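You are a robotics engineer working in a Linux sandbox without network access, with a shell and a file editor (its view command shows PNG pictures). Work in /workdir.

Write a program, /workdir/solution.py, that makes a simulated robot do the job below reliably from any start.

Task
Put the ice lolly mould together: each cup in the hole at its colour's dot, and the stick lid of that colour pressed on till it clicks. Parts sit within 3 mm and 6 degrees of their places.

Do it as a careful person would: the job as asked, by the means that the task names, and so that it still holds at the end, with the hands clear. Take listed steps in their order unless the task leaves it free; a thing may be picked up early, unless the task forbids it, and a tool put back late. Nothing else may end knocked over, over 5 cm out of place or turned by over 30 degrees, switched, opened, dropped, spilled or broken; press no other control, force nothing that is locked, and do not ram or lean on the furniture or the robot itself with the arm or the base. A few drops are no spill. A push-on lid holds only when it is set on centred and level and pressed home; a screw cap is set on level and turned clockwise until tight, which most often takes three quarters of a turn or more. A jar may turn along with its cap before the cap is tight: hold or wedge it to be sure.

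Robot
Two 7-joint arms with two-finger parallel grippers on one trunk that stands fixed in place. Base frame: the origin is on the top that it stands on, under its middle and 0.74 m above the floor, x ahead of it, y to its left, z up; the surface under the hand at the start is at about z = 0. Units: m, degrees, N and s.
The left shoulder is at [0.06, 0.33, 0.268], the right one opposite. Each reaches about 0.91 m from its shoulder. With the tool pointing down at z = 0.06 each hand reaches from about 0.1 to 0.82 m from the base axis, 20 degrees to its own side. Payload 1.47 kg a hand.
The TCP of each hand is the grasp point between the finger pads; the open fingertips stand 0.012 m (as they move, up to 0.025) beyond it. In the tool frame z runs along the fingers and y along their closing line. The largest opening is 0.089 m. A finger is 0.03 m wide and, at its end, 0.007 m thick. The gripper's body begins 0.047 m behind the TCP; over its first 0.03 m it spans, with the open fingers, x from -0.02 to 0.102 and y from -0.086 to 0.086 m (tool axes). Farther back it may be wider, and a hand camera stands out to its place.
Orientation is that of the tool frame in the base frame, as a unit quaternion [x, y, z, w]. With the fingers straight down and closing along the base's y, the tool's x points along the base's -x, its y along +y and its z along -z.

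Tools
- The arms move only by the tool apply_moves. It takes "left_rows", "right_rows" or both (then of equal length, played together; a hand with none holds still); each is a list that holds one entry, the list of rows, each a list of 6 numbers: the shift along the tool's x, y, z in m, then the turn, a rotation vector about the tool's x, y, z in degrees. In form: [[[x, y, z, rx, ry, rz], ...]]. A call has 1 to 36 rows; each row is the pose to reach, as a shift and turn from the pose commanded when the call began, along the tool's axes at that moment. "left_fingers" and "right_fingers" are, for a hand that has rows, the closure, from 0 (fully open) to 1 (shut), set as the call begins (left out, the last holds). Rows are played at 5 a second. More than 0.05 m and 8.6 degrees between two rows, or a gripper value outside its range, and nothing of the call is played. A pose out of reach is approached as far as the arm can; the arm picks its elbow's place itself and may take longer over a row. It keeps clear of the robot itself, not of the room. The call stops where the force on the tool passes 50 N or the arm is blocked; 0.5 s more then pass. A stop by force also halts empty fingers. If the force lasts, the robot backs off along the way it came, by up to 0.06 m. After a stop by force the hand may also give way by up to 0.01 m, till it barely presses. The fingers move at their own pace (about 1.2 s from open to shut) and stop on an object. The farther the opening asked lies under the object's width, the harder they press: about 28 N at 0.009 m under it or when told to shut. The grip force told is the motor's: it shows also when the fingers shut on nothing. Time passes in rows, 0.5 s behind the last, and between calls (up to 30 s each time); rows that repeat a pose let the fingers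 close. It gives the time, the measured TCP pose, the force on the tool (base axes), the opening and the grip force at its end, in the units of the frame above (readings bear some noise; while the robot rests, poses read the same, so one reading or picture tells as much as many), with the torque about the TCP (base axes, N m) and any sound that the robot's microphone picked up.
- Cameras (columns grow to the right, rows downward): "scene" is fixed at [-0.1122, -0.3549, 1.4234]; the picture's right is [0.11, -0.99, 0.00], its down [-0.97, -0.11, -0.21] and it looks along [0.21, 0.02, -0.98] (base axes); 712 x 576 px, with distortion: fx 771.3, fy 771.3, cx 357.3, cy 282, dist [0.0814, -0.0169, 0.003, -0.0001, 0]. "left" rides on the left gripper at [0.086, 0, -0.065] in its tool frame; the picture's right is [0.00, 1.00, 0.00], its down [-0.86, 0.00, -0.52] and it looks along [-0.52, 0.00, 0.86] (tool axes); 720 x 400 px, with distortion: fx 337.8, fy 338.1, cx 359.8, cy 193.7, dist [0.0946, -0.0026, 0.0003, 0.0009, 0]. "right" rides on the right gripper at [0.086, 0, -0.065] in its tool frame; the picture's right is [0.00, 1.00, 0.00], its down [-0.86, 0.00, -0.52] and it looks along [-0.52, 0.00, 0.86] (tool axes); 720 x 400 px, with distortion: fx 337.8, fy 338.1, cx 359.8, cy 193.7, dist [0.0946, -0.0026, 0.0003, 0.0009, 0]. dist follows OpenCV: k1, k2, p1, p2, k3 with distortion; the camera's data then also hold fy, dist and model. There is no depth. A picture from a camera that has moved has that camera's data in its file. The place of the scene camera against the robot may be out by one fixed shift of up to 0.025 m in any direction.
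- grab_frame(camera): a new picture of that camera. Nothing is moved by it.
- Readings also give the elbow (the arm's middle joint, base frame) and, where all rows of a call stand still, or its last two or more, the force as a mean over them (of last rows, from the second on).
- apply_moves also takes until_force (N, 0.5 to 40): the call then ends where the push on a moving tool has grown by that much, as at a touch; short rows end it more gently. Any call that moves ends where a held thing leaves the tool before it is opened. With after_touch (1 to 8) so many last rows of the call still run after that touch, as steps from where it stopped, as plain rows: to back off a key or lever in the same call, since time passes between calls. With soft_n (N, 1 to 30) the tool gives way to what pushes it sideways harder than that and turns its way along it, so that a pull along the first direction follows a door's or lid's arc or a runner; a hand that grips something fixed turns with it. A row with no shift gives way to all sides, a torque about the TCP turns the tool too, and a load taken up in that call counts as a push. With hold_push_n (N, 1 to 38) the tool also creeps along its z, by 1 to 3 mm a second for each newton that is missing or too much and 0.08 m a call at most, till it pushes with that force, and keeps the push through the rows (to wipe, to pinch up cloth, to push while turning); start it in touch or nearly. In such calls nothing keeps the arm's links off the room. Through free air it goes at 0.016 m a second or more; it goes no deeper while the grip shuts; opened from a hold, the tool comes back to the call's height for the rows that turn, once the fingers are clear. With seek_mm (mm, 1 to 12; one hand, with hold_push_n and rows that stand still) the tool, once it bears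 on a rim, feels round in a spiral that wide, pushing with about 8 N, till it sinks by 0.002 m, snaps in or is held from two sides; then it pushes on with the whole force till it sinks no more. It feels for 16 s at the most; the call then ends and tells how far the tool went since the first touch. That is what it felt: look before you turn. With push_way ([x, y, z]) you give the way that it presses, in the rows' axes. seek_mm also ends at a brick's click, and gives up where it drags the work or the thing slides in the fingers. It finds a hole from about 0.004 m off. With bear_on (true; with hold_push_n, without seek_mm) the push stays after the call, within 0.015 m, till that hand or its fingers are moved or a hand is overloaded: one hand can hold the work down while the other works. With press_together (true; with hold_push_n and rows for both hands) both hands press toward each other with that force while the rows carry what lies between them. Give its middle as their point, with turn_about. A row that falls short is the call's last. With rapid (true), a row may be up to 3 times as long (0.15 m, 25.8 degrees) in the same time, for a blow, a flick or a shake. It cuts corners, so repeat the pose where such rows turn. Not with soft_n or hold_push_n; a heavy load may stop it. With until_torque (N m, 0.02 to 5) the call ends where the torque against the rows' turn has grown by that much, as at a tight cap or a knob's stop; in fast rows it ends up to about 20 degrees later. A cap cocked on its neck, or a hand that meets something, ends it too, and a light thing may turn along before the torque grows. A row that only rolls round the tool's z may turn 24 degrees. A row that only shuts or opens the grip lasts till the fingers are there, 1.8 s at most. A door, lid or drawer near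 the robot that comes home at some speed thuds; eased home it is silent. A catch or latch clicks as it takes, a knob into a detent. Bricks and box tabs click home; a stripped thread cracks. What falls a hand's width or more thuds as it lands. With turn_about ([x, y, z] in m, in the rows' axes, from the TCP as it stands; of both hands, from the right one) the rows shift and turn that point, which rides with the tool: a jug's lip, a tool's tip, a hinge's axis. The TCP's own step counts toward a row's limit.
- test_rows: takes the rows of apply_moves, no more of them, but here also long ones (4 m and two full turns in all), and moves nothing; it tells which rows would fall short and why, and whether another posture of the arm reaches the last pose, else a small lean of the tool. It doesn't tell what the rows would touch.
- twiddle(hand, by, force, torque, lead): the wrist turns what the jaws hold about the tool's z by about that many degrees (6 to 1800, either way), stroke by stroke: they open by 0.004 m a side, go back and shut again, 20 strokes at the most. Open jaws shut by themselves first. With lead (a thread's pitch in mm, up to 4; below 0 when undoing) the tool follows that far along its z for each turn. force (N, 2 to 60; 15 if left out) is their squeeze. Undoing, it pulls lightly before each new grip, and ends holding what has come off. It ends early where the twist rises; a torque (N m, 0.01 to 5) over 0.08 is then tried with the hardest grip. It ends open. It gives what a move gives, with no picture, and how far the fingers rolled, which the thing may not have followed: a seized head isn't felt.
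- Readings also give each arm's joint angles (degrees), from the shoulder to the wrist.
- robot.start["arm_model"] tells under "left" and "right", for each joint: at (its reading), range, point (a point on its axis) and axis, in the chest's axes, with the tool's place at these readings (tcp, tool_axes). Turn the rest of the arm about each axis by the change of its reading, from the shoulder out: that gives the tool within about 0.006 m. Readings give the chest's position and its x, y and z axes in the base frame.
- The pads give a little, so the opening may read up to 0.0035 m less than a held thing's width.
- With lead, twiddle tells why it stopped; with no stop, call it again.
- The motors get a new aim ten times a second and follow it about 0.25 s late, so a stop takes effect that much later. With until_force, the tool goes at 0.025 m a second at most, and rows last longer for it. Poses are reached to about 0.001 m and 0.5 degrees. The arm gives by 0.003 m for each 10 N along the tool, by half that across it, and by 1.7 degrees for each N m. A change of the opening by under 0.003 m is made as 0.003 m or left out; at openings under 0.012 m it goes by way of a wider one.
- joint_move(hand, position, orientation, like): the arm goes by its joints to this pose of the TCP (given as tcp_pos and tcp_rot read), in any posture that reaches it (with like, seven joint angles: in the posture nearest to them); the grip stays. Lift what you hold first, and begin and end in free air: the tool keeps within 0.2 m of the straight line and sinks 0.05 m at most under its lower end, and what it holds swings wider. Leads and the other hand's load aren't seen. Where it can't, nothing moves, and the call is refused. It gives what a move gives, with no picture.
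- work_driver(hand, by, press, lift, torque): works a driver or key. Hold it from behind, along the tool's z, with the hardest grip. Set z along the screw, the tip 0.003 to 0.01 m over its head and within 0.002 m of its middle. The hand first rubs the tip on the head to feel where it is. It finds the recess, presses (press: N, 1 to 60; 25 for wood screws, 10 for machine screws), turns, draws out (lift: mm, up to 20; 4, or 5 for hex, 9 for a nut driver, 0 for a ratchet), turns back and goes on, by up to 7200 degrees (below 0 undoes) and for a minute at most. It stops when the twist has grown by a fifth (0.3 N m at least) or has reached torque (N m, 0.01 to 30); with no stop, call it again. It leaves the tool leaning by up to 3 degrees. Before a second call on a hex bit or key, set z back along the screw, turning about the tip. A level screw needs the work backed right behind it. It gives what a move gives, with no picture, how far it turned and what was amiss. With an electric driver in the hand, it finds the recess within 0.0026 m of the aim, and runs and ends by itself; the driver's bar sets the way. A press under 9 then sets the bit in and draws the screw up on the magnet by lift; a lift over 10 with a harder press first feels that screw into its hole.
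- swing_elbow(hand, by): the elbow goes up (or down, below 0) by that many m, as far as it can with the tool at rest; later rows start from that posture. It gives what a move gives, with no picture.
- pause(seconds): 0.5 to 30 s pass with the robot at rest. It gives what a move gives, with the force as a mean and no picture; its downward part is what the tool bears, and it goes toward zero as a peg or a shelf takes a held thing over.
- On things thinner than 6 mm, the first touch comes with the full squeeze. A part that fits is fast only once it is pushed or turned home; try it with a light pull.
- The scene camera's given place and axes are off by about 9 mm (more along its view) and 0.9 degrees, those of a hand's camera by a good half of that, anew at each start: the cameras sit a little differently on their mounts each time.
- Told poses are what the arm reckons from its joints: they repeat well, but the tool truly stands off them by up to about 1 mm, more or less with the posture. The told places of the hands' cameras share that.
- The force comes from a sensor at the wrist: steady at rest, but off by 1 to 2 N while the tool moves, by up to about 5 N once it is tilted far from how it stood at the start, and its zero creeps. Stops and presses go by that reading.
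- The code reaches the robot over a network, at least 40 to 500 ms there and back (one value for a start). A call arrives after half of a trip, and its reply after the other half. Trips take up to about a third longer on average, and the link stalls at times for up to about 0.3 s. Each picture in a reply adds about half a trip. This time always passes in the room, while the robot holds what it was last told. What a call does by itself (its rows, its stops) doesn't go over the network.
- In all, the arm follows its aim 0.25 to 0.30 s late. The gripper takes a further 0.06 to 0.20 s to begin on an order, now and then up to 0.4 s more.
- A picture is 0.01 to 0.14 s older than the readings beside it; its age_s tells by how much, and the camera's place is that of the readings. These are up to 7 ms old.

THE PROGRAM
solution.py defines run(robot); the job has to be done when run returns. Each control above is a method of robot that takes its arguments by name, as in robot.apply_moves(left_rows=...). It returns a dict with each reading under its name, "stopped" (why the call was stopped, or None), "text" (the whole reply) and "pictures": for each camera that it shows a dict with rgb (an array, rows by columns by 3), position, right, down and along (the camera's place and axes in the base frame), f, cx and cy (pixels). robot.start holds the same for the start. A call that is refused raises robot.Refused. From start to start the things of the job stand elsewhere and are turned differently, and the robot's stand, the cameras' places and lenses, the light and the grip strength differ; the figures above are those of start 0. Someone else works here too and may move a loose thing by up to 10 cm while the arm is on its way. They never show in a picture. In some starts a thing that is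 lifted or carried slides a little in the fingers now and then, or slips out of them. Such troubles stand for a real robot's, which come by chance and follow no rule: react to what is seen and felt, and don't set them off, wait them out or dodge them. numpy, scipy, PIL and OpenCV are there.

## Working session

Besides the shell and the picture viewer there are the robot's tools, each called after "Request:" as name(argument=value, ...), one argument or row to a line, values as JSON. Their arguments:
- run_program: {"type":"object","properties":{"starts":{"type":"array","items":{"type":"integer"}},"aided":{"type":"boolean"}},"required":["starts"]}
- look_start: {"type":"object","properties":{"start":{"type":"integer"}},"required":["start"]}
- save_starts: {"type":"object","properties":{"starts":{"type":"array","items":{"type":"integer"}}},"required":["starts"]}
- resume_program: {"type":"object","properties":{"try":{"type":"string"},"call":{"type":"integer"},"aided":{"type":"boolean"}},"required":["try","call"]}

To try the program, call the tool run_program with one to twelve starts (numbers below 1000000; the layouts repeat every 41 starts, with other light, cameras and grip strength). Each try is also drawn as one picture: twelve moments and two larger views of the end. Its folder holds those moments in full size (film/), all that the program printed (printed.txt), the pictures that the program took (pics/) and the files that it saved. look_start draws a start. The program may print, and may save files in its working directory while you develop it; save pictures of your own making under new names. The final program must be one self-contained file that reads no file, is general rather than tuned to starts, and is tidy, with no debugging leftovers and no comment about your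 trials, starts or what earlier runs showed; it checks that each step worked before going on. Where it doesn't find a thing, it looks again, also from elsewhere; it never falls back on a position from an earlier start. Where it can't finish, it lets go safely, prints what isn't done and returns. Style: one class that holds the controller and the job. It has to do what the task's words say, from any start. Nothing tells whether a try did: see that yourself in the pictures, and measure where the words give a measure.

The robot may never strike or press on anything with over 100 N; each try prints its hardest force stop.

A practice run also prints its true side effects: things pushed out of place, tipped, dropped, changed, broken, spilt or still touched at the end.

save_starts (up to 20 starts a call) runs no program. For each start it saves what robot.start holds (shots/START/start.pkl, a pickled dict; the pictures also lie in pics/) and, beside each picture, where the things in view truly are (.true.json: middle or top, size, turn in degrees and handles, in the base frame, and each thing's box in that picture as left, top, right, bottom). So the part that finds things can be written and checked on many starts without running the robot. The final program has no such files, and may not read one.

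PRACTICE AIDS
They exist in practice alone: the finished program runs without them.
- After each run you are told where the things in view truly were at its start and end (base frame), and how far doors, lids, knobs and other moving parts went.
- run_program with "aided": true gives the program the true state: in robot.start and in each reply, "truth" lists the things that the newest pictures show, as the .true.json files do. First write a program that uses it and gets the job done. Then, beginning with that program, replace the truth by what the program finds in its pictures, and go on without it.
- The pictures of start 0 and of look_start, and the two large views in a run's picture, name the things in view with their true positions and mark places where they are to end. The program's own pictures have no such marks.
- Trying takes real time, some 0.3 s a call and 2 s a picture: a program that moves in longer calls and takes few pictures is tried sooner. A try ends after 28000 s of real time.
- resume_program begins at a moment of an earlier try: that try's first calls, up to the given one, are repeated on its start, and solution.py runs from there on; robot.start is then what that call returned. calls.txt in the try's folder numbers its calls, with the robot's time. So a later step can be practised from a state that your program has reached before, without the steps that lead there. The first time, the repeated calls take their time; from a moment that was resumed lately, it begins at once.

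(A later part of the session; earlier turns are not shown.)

```bash
cd /workdir && sed -n 275,281p src/d_control.py; sed -n 1,24p src/e_sight.py; cat src/f_plan.py src/g_job.py
```

```text
            self.slide(hand, top)

    def park(self, hand):
        if self.departure(hand, PARKED[hand]) > 0.05:
            self.rise(hand)
            self.travel(hand, PARKED[hand])

    # ------------------------------------------------------------ pictures

    def screens(self, hand, tool=None, posture=None):
        """Boxes for the robot itself, as it hides things from this hand's camera."""
        found = []
        for side in HANDS:
            arm, own = self.arms[side], side == hand and tool is not None
            links = arm_balls(arm, np.array([posture if own else self.joints(side)]))[0][0]
            sizes = np.c_[links, np.outer(arm.radii, (1, 1, 0.85, 0.9))]
            found += [boxes(pose(), sizes[arm.links < 6] if side == hand else sizes),
                      hand_boxes(tool if own else self.tool(side), self.width(side))]
        return np.vstack(found)

    def snap(self, hand):
        picture = self.robot.grab_frame(camera=hand)["pictures"][hand]
        axes = Rotation.from_matrix(np.c_[picture["right"], picture["down"], picture["along"]]).as_matrix()
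        view = Record(hand=hand, told=pose(picture["position"], axes), image=balance(picture["rgb"]),
                      focal=np.array([picture["f"], picture.get("fy", picture["f"])]),
                      middle=np.array([picture["cx"], picture["cy"]]) - 0.5, screens=self.screens(hand),
                      dist=np.array(picture.get("dist", np.zeros(5)), float), tool=self.tool(hand))
        view.camera = self.sags[hand] @ view.told @ self.mounts[hand]
        view.loads = [(part, boxes(part.pose, part.shape.sizes)) for part in self.parts.values() if part.hand]
        view.labels = classify(view.image)

    # ------------------------------------------------------------ planning

    def seat(self, part):
        """Where a part belongs."""
        cup = self.parts["cup", part.colour]
        if part.kind == "lid" and cup.done:
            return cup.pose @ shift(z=LID_SEAT)
        place = self.stand @ shift(*HOLES[self.holes[part.colour]]) @ shift(z=CUP_SEAT)
        return place @ shift(z=LID_SEAT) if part.kind == "lid" else place

    def workable(self, hand, paths, costs, solids):
        """The paths that an arm can follow while the other is parked, cheapest first: index, postures, cost."""
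        if not len(paths):
            return
        index, postures, strains = self.reach(hand, np.array(paths))
        costs = np.array(costs)[index] + strains
        other = self.body(OTHER[hand], PARKED[OTHER[hand]])
        told = set()
        for k in np.argsort(costs):
            if index[k] not in told and self.arm_room(self.body(hand, postures[k]), solids, other).min() > 0:
                told.add(index[k])
                yield index[k], postures[k], costs[k]

    def plan_puts(self, hand, part, grips, width, targets, costs):
        """The ways to bring a part, held in one of these grips, down to one of these poses and to let it go."""
        solids, balls = self.solids(part), padded_hand(width + 0.008)
        ways = []
        for (number, grip), (target, cost) in product(enumerate(grips), zip(targets, costs)):
            tool = target @ inverse(grip)
            if lean(tool) > 116:
                above = self.raised(tool, width, part, grip)
                track = np.array([between(tool, above, share) for share in (0, 0.1, 0.2, 0.35, 0.5)])
                room = clearance(carry_all(track, balls[:, :3]), balls[:, 3], solids).min()
                if room > 0.0005:
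                    ways.append(Record(number=number, target=target, path=[tool, above],
                                       cost=cost + 100 * max(0.005 - room, 0)))
        for k, postures, cost in self.workable(hand, [way.path for way in ways], [way.cost for way in ways], solids):
            yield Record(number=ways[k].number, target=ways[k].target, above=postures[-1], cost=cost)

    def plan_seating(self, hand, part, grips, width):
        seat = self.seat(part)
        return self.plan_puts(hand, part, grips, width, [seat, seat @ turn("z", 180)], [0, 0])

    def onward_costs(self, part):
        """For each hand and grasp, the cost of seating a part from there, with one handover at most."""
        grasps = part.shape.grasps
        direct = {hand: np.full(len(grasps), np.inf) for hand in HANDS}
        for hand, width in product(HANDS, {grasp.width for grasp in grasps if grasp.final}):
            finals = [k for k, grasp in enumerate(grasps) if grasp.final and grasp.width == width]
            for put in self.plan_seating(hand, part, [inverse(grasps[k].tool) for k in finals], width):
                k = finals[put.number]
                direct[hand][k] = min(direct[hand][k], put.cost + grasps[k].cost)
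        onward = {}
        for hand in HANDS:
            passed = [direct[OTHER[hand]][k] + handover_costs(part.shape, grasps[k])
                      for k in np.flatnonzero(np.isfinite(direct[OTHER[hand]]))]
            passed = np.min(passed or [np.inf], axis=0) + [grasp.cost for grasp in grasps]
            onward[hand] = np.minimum(direct[hand], passed)
        return onward

    def penalty(self, part, hand, grasp):
        """Grasps that have failed on a part are tried again last."""
        return sum(2.0 * (grasp is missed and hand == by) + 0.5 * (grasp.site == missed.site)
                   for by, missed in part.misses)

    def openings(self, part):
        """The grasps by which the fingers get at a part where it is."""
        solids = self.solids(part)
        for number, grasp in enumerate(part.shape.grasps):
            tool = part.pose @ grasp.tool
            if lean(tool) < 116:
                continue
            near = tool @ shift(z=-0.045)
            path = [tool, near, shift(z=0.03) @ self.raised(near, grasp.width)]
            track = np.array([between(tool, near, share) for share in (0, 0.25, 0.5, 0.75)]
                             + [between(*path[1:], share) for share in (0, 0.2, 0.4, 0.7, 1)])
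            shut = padded_hand(grasp.width)
            shut_room = clearance(carry_all(track[:1], shut[:, :3]), shut[:, 3], solids)[0]
            if shut_room < 0.0008:
                continue
            options = []
            for gap, cost in ((0.009, 0), (0.006, 0.1), (0.0035, 0.5)):
                balls = padded_hand(grasp.width + 2 * gap)
                room = min(shut_room, clearance(carry_all(track, balls[:, :3]), balls[:, 3], solids).min())
                if room > 0.0008:
                    options.append((cost + 150 * max(0.005 - room, 0), grasp.width + 2 * gap))
            if options:
                cost, opening = min(options)
                hidden = blocked(carry(near, LENS), carry(part.pose, part.shape.filling), solids).mean()
                yield Record(number=number, grasp=grasp, path=path, opening=opening,
                             cost=cost + 0.012 * (180 - lean(tool)) + 0.8 * hidden)

    def plan_pick(self, part, onward=None, prefer=None):
        """The best way to take a part: for seating it if the onward costs are given, else just to move it."""
        solids, options = self.solids(part), list(self.openings(part))
        for passes in (1, 2):
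            picks = []
            for hand in HANDS:
                costs = np.array([option.cost + self.penalty(part, hand, option.grasp) + (
                    option.grasp.cost if onward is None else onward[hand][option.number] if passes == 1 else
                    option.grasp.cost + np.min(handover_costs(part.shape, option.grasp) + onward[OTHER[hand]]))
                    - 0.6 * bool(prefer and prefer.hand == hand and prefer.grasp is option.grasp)
                    for option in options])
                usable = np.flatnonzero(np.isfinite(costs))
                for k, postures, cost in islice(self.workable(
                        hand, [options[k].path for k in usable], costs[usable], solids), 6):
                    option = options[usable[k]]
                    room = self.way_out(option.path[0], option.grasp.width, part, inverse(option.grasp.tool))[1]
                    picks.append(Record(hand=hand, grasp=option.grasp, opening=option.opening, path=option.path,
                                        above=postures[-1], cost=cost + 300 * max(-room - 0.0015, 0)))
                    if room > -0.0015:
                        break
            if picks:
                return min(picks, key=lambda pick: pick.cost)
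        raise RuntimeError(f"no hand gets at the {part.name}")

    def plan_handover(self, part, onward):
        """Where the hands meet and how the free one takes the part."""
        giver, taker = part.hand, OTHER[part.hand]
        held = Record(tool=inverse(part.grip), width=part.grasp.width, handovers=None)
        costs = (handover_costs(part.shape, held) + onward[taker]
                 + [self.penalty(part, taker, grasp) for grasp in part.shape.grasps])
        solids = self.solids()
        spots = np.array(list(product((0.27, 0.34, 0.41), (-0.2, -0.1, 0, 0.1, 0.2), (0.19, 0.25))))
        under = box_distances(spots * (1, 1, 0) + 0.045 * UP, solids[solids[:, 2] > 0]).min(1)
        spot_costs = 8 * np.maximum(0.07 - under, 0) + 4 * (spots[:, 2] - 0.19) + np.abs(spots[:, 1])
        good = np.argsort(spot_costs + self.random.uniform(0, 0.1, len(spots)))
        order = [k for k in np.argsort(costs)[:16] if np.isfinite(costs[k])]
        for numbers, places in ((order[:4], good[:10]), (order[:4], good[10:]), (order[4:], good[::2])):
            meetings = []
            for number, place, bearing, tip, slope in product(numbers, places, (-50, -25, 0, 25, 50), (0, -25, 25),
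                                                              (0, 30)):
                grasp = part.shape.grasps[number]
                own, new = held.tool[:3, 2], grasp.tool[:3, 2]
                up, across = -(own + new), (new - own) * self.arms[giver].side
                up, across = up / np.linalg.norm(up), across / np.linalg.norm(across)
                axes = pose(part.shape.middle, np.c_[np.cross(across, up), across, up])
                frame = level(*spots[place], bearing) @ turn("y", -slope) @ turn("x", tip) @ inverse(axes)
                meetings.append((grasp, frame @ held.tool, frame @ grasp.tool, costs[number] + spot_costs[place]))
            if not meetings:
                continue
            total = np.array([meeting[3] for meeting in meetings])
            chosen = {}
            for column, hand in enumerate((giver, taker), 1):
                index, postures, strains = self.reach(hand, np.array(
                    [(meeting[column], meeting[column] @ shift(z=-HANDOVER_GAP)) for meeting in meetings]))
                least = np.full(len(meetings), np.inf)
                np.minimum.at(least, index, strains)
                total += least
                chosen[hand] = {index[k]: postures[k] for k in np.argsort(-strains)}
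            for k in np.argsort(total)[:min(150, np.isfinite(total).sum())]:
                grasp = meetings[k][0]
                gives, takes = self.body(giver, chosen[giver][k]), self.body(taker, chosen[taker][k], grasp.width + 0.02)
                rooms = [self.arm_room(gives, solids, self.body(taker, chosen[taker][k][0], grasp.width + 0.02)),
                         self.arm_room(takes, solids, self.body(giver, chosen[giver][k][0]))]
                for body in (gives, takes):
                    rooms += [clearance(body.hand, body.sizes + 0.015, solids),
                              (body.hand[..., 2] - body.sizes).min(1) - TRAVEL_HEIGHT]
                if np.min(rooms) > 0.003:
                    return Record(grasp=grasp, meet=chosen[giver][k][0], wait=chosen[taker][k][1])
        raise RuntimeError(f"no way to pass the {part.name} on")

    def plan_set_down(self, part):
        """A free place on the table for a held part, near the hand and away from the stand."""
        solids = self.solids(part)
        spots = np.array(list(product(np.arange(0.16, 0.5, 0.03), np.arange(-0.72, 0.5, 0.03), [0.03])))
        room = box_distances(spots, solids[solids[:, 2] > 0]).min(1)
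        costs = (30 * np.maximum(0.11 - room, 0) + np.linalg.norm(spots - part.pose[:3, 3], axis=1)
                 + 3 * np.maximum(0.25 - np.hypot(spots[:, 0] - 0.06, np.abs(spots[:, 1]) - 0.33), 0))
        for rest in part.shape.rests if part.kind == "cup" else part.shape.rests[1:] + part.shape.rests[:1]:
            choices = list(product(np.argsort(costs)[:12], range(0, 360, 30), (0, 180)))
            targets = [level(*spots[k, :2], 0, yaw) @ shift(*-carry(rest, part.shape.middle)[:2]) @ rest
                       @ turn("z", flip) for k, yaw, flip in choices]
            put = next(self.plan_puts(part.hand, part, [part.grip], part.grasp.width, targets,
                                      [costs[k] for k, _, _ in choices]), None)
            if put:
                return put
        raise RuntimeError(f"no place to put the {part.name} down")

    # ------------------------------------------------------------ the steps of the job

    def middle(self, part):
        if part.pose is None:
            raise RuntimeError(f"the {part.name} is no longer where it was")
        return carry(part.pose, part.shape.middle)

    def hover(self, hand, posture):
        """Brings a hand to a posture from which it goes down; tells whether it was there already."""
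        if self.departure(hand, posture) < 0.04 and apart(self.tool(hand), tool_at(self.arms[hand], posture))[1] < 20:
            return True
        self.park(OTHER[hand])
        self.rise(hand)
        self.travel(hand, posture)
        return False

    def take(self, hand, part, grasp):
        """Feels forward to a grasp and shuts the fingers; opens them again and raises if they don't hold the part."""
        tool, opening = part.pose @ grasp.tool, self.width(hand)
        self.slide(hand, tool @ shift(z=-0.03), tool, step=0.006, guard=4)
        short = apart(self.tool(hand), tool)[0]
        if short < 0.004:
            self.fingers(hand, grasp.width - SQUEEZE)
        if short >= 0.004 or not self.gripping(hand) or abs(self.width(hand) - grasp.width + 0.0005) > 0.004:
            part.misses.append((hand, grasp))
            self.fingers(hand, opening)
            self.slide(hand, self.tool(hand) @ shift(z=short - 0.045), step=0.012)
            raise RuntimeError(f"the {hand} hand missed the {part.name}")
        # The pads draw the part to their middle; only its place along them is kept.
        off = inverse(self.tool(hand)) @ tool
        part.hand, part.grasp = hand, grasp
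        part.taken = part.grip = shift(off[0, 3], 0, off[2, 3]) @ inverse(grasp.tool)
        part.pose = self.tool(hand) @ part.grip

    def pick(self, part, onward=None):
        plan = self.plan_pick(part, onward)
        for attempt in range(5):
            if self.hover(plan.hand, plan.above) and attempt:
                break
            self.fingers(plan.hand, plan.opening)
            self.look(plan.hand, self.middle(part))
            self.middle(part)
            plan = self.plan_pick(part, onward, plan)
        else:
            raise RuntimeError(f"no steady plan for taking the {part.name}")
        hand, (tool, near, above) = plan.hand, plan.path
        self.slide(hand, above, opening=plan.opening)
        if not self.slide(hand, near, step=0.01, guard=6):
            part.misses.append((hand, plan.grasp))
            raise RuntimeError(f"the {hand} hand met something on its way to the {part.name}")
        self.look(hand, self.middle(part))
        if part.pose is None or np.any(np.greater(apart(part.pose @ plan.grasp.tool, tool), (0.006, 8))):
            raise RuntimeError(f"the {part.name} is no longer where it was")
        self.take(hand, part, plan.grasp)
        self.rise(hand)
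        self.look(hand)

    def hand_over(self, part, onward):
        giver, taker = part.hand, OTHER[part.hand]
        self.park(taker)
        plan = self.plan_handover(part, onward)
        self.travel(giver, plan.meet)
        self.fingers(taker, plan.grasp.width + 0.018)
        self.travel(taker, plan.wait)
        planned, opening = part.pose, min(self.width(giver) + 0.02, WIDEST)
        views = [self.snap(giver)]
        self.track_load(part, views)
        try:
            for back in (HANDOVER_GAP, 0.04):
                if np.any(np.greater(apart(part.pose, planned), (0.007, 8))):
                    raise RuntimeError(f"the {part.name} has slid in the fingers")
                self.slide(taker, part.pose @ plan.grasp.tool @ shift(z=-back), step=0.01, guard=6)
                views.append(self.snap(taker))
                fit = fit_part(views, part, part.pose, self.covers(part), (0.003, 0.003, 0.003, 2, 2, 2))
                part.grip = inverse(self.tool(giver)) @ fit.pose if fit.share > 0.55 else part.grip
                part.pose = self.tool(giver) @ part.grip
            self.take(taker, part, plan.grasp)
        except RuntimeError as trouble:
            print(trouble)
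        free = OTHER[part.hand]
        self.fingers(free, opening if free == giver else self.width(free))
        self.slide(free, self.tool(free) @ shift(z=-HANDOVER_GAP * (1 if free == giver else 0.4)), step=0.012)
        self.park(free)
        self.look(part.hand)

    def let_go(self, part, frame):
        """Opens the fingers on a part that now rests at this pose, and leaves it."""
        hand = part.hand
        part.hand, part.pose, part.views = None, frame, []
        self.fingers(hand, self.width(hand) + 0.012)
        self.slide(hand, self.tool(hand) @ shift(z=-0.04), step=0.012)
        self.rise(hand)
        self.look(hand, self.middle(part))

    def lower(self, part, frame, height, **manner):
        """Moves a held part to this height over a pose; gives the height at which it then is."""
        self.slide(part.hand, shift(z=height) @ twin(frame, part.pose) @ inverse(part.grip), **manner)
        return (part.pose - frame)[2, 3]

    def set_down(self, part):
        put = self.plan_set_down(part)
        self.hover(part.hand, put.above)
        self.lower(part, put.target, 0.02, step=0.01, guard=4)
        self.lower(part, put.target, -0.01, step=0.004, guard=3)
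        self.let_go(part, part.pose)

    def press(self, hand, rest):
        """Presses down in stages, giving way sideways, till it clicks; then eases off. Tells whether it clicked."""
        clicked = False
        for _ in range(14):
            push = self.force(hand) - rest
            clicked = any(sound in str(self.reading.get("heard")) for sound in ("snap", "click"))
            if clicked or push[2] > 40:
                break
            self.slide(hand, shift(*0.00015 * push[:2], -0.0025) @ self.tool(hand))
        self.slide(hand, shift(*0.00015 * push[:2], 0.00045 * push[2]) @ self.tool(hand))
        return clicked

    def insert(self, part):
        """Lowers a held part from over its seat into it; tells whether it went home."""
        hand, cup = part.hand, self.parts["cup", part.colour]
        clear = 0.067 if part is cup else 0.063
        self.lower(part, self.seat(part), clear, step=0.015)
        aim = self.tool(hand)
        self.look_at_seat(part)
        if np.any(np.greater(apart(shift(z=clear) @ twin(self.seat(part), part.pose) @ inverse(part.grip), aim),
                             (0.006, 6))):
            return False
        seat = twin(self.seat(part), part.pose)
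        self.lower(part, seat, clear - 0.004)
        rest = self.force(hand)
        height = self.lower(part, seat, 0.015, step=0.005, guard=4)
        if height < 0.018:
            height = self.lower(part, seat, -0.005, step=0.0025, guard=3)
        if height > 0.0045:
            self.slide(hand, shift(z=clear - height) @ self.tool(hand), step=0.012)
            return False
        if part is not cup:
            part.clicked = self.press(hand, rest)
        part.done = part is cup or part.clicked
        self.let_go(part, seat)
        return True

    def look_at_seat(self, part):
        """Measures a held part and its seat."""
        view, cup = self.look(part.hand), self.parts["cup", part.colour]
        if part is not cup:
            if not cup.done:
                raise RuntimeError(f"the {cup.name} is no longer in its hole")
            fit = fit_part([view], cup, cup.pose, self.covers(cup), (0.0015, 0.0015, 0.0003, 0.3, 0.3, 2.5),
                           anchor=twin(self.seat(cup), cup.pose))
            if fit.count > 30 and fit.share > 0.6:
                cup.pose = fit.pose

    def install(self, part):
        """Takes a part to its seat."""
        onward = self.onward_costs(part)
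        self.pick(part, onward)
        looked = False
        for _ in range(10):
            put = next(self.plan_seating(part.hand, part, [part.grip], part.grasp.width), None)
            if not (part.grasp.final and put):
                self.hand_over(part, onward)
            elif not self.hover(part.hand, put.above) or not looked:
                self.look_at_seat(part)
                looked = True
            elif self.insert(part):
                return
            else:
                self.rise(part.hand)
                looked = False
        raise RuntimeError(f"the {part.name} did not go in")

    def in_the_stand(self, part):
        envelope = boxes(self.stand, (0, 0, 0.07, *STAND[0][3:5], 0.07, 0))
        return box_distances(carry(part.pose, part.shape.skin), envelope).min() < 0

    def next_step(self):
        """The next part to work on, and whether it is only to be moved out of the stand."""
        steps = []
        for part in self.parts.values():
            if part.pose is not None and not part.done and part.failures < 6:
                ready = part.kind == "cup" or self.parts["cup", part.colour].done
                rank = list(ORDER[part.kind]).index(COLOURS[part.colour]) + 10 * (part.kind == "lid")
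                if self.in_the_stand(part):
                    steps.append((part.failures // 2, rank - 100, part, not ready))
                elif ready:
                    steps.append((part.failures // 2, rank, part, False))
        return min(steps, key=lambda step: step[:2])[2:] if steps else None

    def recover(self):
        """Leaves both hands empty and over the things."""
        for hand in HANDS:
            if self.load(hand) and not self.gripping(hand):
                self.lose(self.load(hand))
            self.rise(hand)
        for hand in HANDS:
            if self.load(hand):
                self.set_down(self.load(hand))

    def assemble(self):
        self.survey()
        while True:
            self.search()
            step = self.next_step()
            if step is None:
                return
            part, aside = step
            try:
                if aside:
                    self.pick(part)
                    self.set_down(part)
                else:
                    self.install(part)
            except RuntimeError as trouble:
                print(trouble)
                self.recover()
            part.failures += not part.done

    def run(self):
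        try:
            self.assemble()
            for hand in HANDS:
                self.park(hand)
        except RuntimeError as trouble:
            print(trouble)
        undone = [part.name for part in self.parts.values() if not part.done]
        print("Not done: " + ", ".join(undone) if undone else "The mould is put together.")


def run(robot):
    LollyMould(robot).run()
```

```bash
cd /workdir && cat spy.py dev.py build.py truth.py offview.py pic.py; ls; ls runs
```

```text
"development tracing of the controller against the truth"
from dev import *
from truth import *
import mould
def tname(p): return COLOURS[p.colour]+(' lolly cup' if p.kind=='cup' else ' stick lid')
def err(r,p):
    t=r.truth.get(tname(p))
    if p.pose is None or not t: return '%s'%(p.pose is not None and p.pose[:3,3].round(3))
    e=(carry(p.pose,(0,0,.0425 if p.kind=='cup' else -.002))-t['centre'])*1e3
    return 'e%s tilt %.1f/%d yaw %.1f'%(e.round(1),lean(p.pose),t['tilt'],(heading(p.pose)-t['yaw']+90)%180-90)
def spy(r,out):
    m=LollyMould(r);depth=[0];t0=time.time();m.log=lambda *a:print('%4d %6.1f'%(r.n,m.reading['time_s']),' '*depth[0],*a,file=out,flush=True)
    def wrap(name,after=None):
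        f=getattr(m,name)
        def g(*a,**k):
            lab=name+' '+' '.join(x.name if hasattr(x,'name') else x if isinstance(x,str) else x.site if hasattr(x,'site') else '%.4f'%x if isinstance(x,float) else '' for x in a)
            if not after: m.log(lab)
            depth[0]+=1
            try: v=f(*a,**k)
            except RuntimeError as e: depth[0]-=1;m.log('!!',lab,e);raise
            depth[0]-=1
            if after: m.log(lab,after(v,*a))
            return v
        setattr(m,name,g)
    for n in 'survey install hand_over set_down recover let_go lose insert'.split(): wrap(n)
    wrap('fit_mount',lambda v,*a:'%s n%d rms %.2f %s'%(v,len(m.fit.fun)//2-4,m.fit.fun.std(),(m.fit.x[:9]*1e3).round(1)))
    wrap('plan_pick',lambda v,p,*a:'%s %s @%.0f open %.3f cost %.1f %s'%(v.hand,v.grasp.site,180-lean(v.path[0]),v.opening,v.cost,err(r,p)))
    wrap('take',lambda v,h,p,g:'w %.4f %s F%s'%(m.width(h),err(r,p),m.force(h)))
    wrap('lower',lambda v,p,*a:'-> %.4f %s F%s M%s'%(v,'STOP' if m.reading['stopped'] else '',m.force(p.hand),m.reading[p.hand+'_moment']))
    wrap('press',lambda v,h,rest:'%s F%s'%(v,m.force(h)-rest))
    def tl(v,p,views):
        d=p.grip@p.grasp.tool;f=mould.last
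        return 'n%d %.2f off %s %s doubt %s %s'%(f.count,f.share,(d[:3,3]*1e3).round(1),np.degrees(rotation_vector(d[:3,:3])).round(1),(f.doubt*(1e3,1e3,1e3,57,57,57))[::2].round(1),err(r,p))
    wrap('track_load',tl)
    def ls(v,p):
        t=r.truth['lolly stand'];c=m.parts['cup',p.colour];f=mould.last
        return 'stand %s %.1f'%(((m.stand[:2,3]-t['centre'][:2])*1e3).round(1),(heading(m.stand)-t['yaw']+90)%180-90)+('' if c is p else ' cup n%d %.2f %s'%(f.count,f.share,err(r,c)))
    wrap('look_at_seat',ls)
    return m
if not hasattr(mould,'last'):
    mould.last=None;_f=mould.fit_part
    def fit(*a,**k): mould.last=_f(*a,**k);return mould.last
    mould.fit_part=fit
def main(robot,limit=None):
    t0=time.time();r=Tap(robot);m=spy(r,open('trace.txt','w'))
    if limit:
        f=m.next_step;m.next_step=lambda:None if sum(p.done for p in m.parts.values())>=limit else f()
    try: m.run()
    except Exception: traceback.print_exc(file=sys.stdout,limit=-4)
    print('real %.0f (robot %.0f) sim %.0f calls %d'%(time.time()-t0,r.spent,m.reading['time_s'],r.n))
"development harness: logs every call, for replay"
import os,sys,pickle,time,traceback
sys.path.insert(0,'/workdir')
import numpy as np,cv2
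np.set_printoptions(precision=4,suppress=True,linewidth=170)
def pack(r):
    r=dict(r)
    if r.get('pictures'): r['pictures']={c:{**p,'rgb':cv2.imencode('.png',p['rgb'],[cv2.IMWRITE_PNG_COMPRESSION,1])[1]} for c,p in r['pictures'].items()}
    return r
def unpack(r):
    r=dict(r)
    if r.get('pictures'): r['pictures']={c:{**p,'rgb':cv2.imdecode(p['rgb'],1)} for c,p in r['pictures'].items()}
    return r
class Tap:
    def __init__(s,robot):
        s._r=robot;s.start=robot.start;s.Refused=robot.Refused;s._f=open('log.pkl','wb');s.n=0;s.truth={};s.spent=0
        s._put('start',{},robot.start)
    def _put(s,name,kw,r):
        if isinstance(r,dict):
            for t in r.get('truth') or []: s.truth[t['name']]=t
        pickle.dump((name,kw,pack(r) if isinstance(r,dict) else r),s._f);s._f.flush()
    def __getattr__(s,name):
        def call(**kw):
            s.n+=1;t=time.time()
            try: r=getattr(s._r,name)(**kw)
            except s.Refused as e: s._put(name,kw,str(e));raise
            finally: s.spent+=time.time()-t
            s._put(name,kw,r);return r
        return call
def read(path):
    out=[]
    with open(path,'rb') as f:
        while True:
            try: out.append(pickle.load(f))
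            except (EOFError,pickle.UnpicklingError): return out
class End(BaseException): pass
class Replay:
    class Refused(Exception): pass
    def __init__(s,path,strict=True):
        s.log=read(path);s.start=unpack(s.log[0][2]);s.n=0;s.truth={};s.strict=strict
    def __getattr__(s,name):
        def call(**kw):
            s.n+=1
            if s.n>=len(s.log): raise End('end of log')
            n,k,r=s.log[s.n]
            if n!=name: raise End(f'diverged at {s.n}: {name} for {n}')
            if isinstance(r,str): raise s.Refused(r)
            for t in r.get('truth') or []: s.truth[t['name']]=t
            return unpack(r)
        return call
import glob
def source():
    out=''
    for f in sorted(glob.glob('/workdir/src/?_*.py')):
        t=open(f).read().rstrip('\n')+'\n'
        out+=t if not out or t.startswith('\n') else '\n\n'+t
    return out
if __name__=='__main__':
    open('/workdir/mould.py','w').write(source())
from mould import *
def part_pose(t,kind):
    "pose from a truth entry (sign of tilt is ambiguous)"
    c=np.array(t['centre']);h=0.0425 if kind=='cup' else -0.002
    return [level(*c,t['yaw'])@turn(ax,s*t['tilt'])@shift(z=-h) for ax in 'xy' for s in(1,-1)]
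def fixtures(th):
    f={}
    if 'leaflet' in th:
        t=th['leaflet'];f['leaflet']=level(*t['centre'][:2],0,(t['yaw']+90+90)%180-90)@shift(-.0965)
    if 'biscuit box' in th:
        t=th['biscuit box'];f['carton']=level(*t['centre'][:2],0,(t['yaw']+90+90)%180-90)@shift(-.0275)
    for n,k in(('stick block','block'),('cup drainer','drainer')):
        if n in th:
            t=th[n];f[k]=level(*t['centre'][:2],0,t['yaw']+(90 if t['size'][0]<t['size'][1] else 0))
    return f
import os
os.environ['OMP_NUM_THREADS']='1';os.environ['OPENBLAS_NUM_THREADS']='1'
from dev import *
from truth import *
cv2.setNumThreads(1)
class Feed:
    def grab_frame(s,camera): return s.next
def views(path):
    log=read(path+'/log.pkl');f=Feed();f.start=log[0][2];m=LollyMould(f);th={};V=[]
    for i,(n,k,r) in enumerate(log):
        if isinstance(r,str):continue
        for t in r.get('truth') or []: th[t['name']]=t
        if n=='grab_frame': f.next=unpack(r);V.append(m.snap(k['camera']));V[-1].n=i
        elif 'left_tcp_pos' in r: m.note({'stopped':None,**r})
    m.views=V
    return m,V,th
def calibrated(path):
    m,V,th=views(path);t=th['lolly stand'];m.stand=level(*t['centre'][:2],0,t['yaw']);out=[]
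    for h in HANDS:
        W=[v for v in V if v.hand==h]
        if 1: ok=m.fit_mount(h,W);out.append('%s %s n%d rms%.2f mount %s %s stand %s'%(h[0],ok,len(m.fit.fun)//2-4,m.fit.fun.std(),(m.fit.x[:3]*1e3).round(1),np.degrees(m.fit.x[3:6]).round(2),(1e3*(np.r_[m.stand[:2,3]-t['centre'][:2],m.fit.x[8]])).round(1)))
    return m,V,th,out
def crop(v,part,T,c=None,half=.075,size=220,S=None):
    c=carry(T,part.shape.middle) if c is None else np.array(c);px=project(v,c);r=half*v.focal[0]/np.linalg.norm(c-v.camera[:3,3]);k=size/2/r
    if (np.abs(px-v.middle)>v.middle+r/2).any(): return None
    M=np.array([[k,0,size/2-k*px[0]],[0,k,size/2-k*px[1]]]);im=cv2.warpAffine(np.clip(v.image*1.3,0,255).astype(np.uint8),M,(size,size),flags=cv2.INTER_CUBIC)
    lab=cv2.warpAffine((v.labels==part.colour).astype(np.uint8),M,(size,size),flags=cv2.INTER_NEAREST)
    im2=im.copy();im2[lab==0]//=3
    if T is not None:
        e=trace(v,part,T,S if S is not None else np.zeros((0,16)),.003,np.zeros(2))
        if e:
            for p,g in zip(e.pixels,e.close): cv2.circle(im,tuple(np.rint(M@(*p,1)).astype(int).tolist()),1,(255,255,255) if g else (0,255,255),-1)
    cv2.putText(im,'%s%d'%(v.hand[0],getattr(v,'n',0)),(3,14),0,.5,(255,255,0),1)
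    return np.vstack([im,im2])[...,::-1]
"pic.py RUN colour n n n: crops of hand pictures with the colour mask"
import sys
from offview import *
from sheet import sheet
d,col,*ns=sys.argv[1:];L=read('runs/%s/log.pkl'%d);ims=[]
for n in ns:
    if not n.isdigit(): col=n;continue
    n=int(n)
    while L[n][0]!='grab_frame': n-=1
    h=L[n][1]['camera'];rgb=unpack(L[n][2])['pictures'][h]['rgb'];im=balance(rgb);lab=classify(im)
    a=np.clip(im*1.2,0,255).astype(np.uint8);b=a.copy();b[lab!=COLOURS.index(col)]//=4
    a=np.hstack([a[60:400,230:490],b[60:400,230:490]])[...,::-1].copy();cv2.putText(a,'%s%d'%(h[0],n),(5,20),0,.7,(255,255,0),2);ims.append(a)
sheet(ims,3,520)
__pycache__
build.py
cal0.py
calls.py
col0.py
dev.py
ex.py
g1.py
kin0.py
mould.py
offparts.py
offplan.py
offview.py
ov.py
pic.py
pics
runs
shape0.py
shape1.py
sheet.py
shots
solution.py
spy.py
src
start0
stats.py
t.py
truth.py
util.py
004_start0
005_start5
006_start5
007_start3
008_start0
008_start17
009_start12
010_start12
011_start0
011_start17
012_start1
012_start11
012_start2
012_start20
012_start27
012_start29
012_start31
012_start8
013_start1
013_start5
014_start0
014_start1
014_start3
014_start5
```

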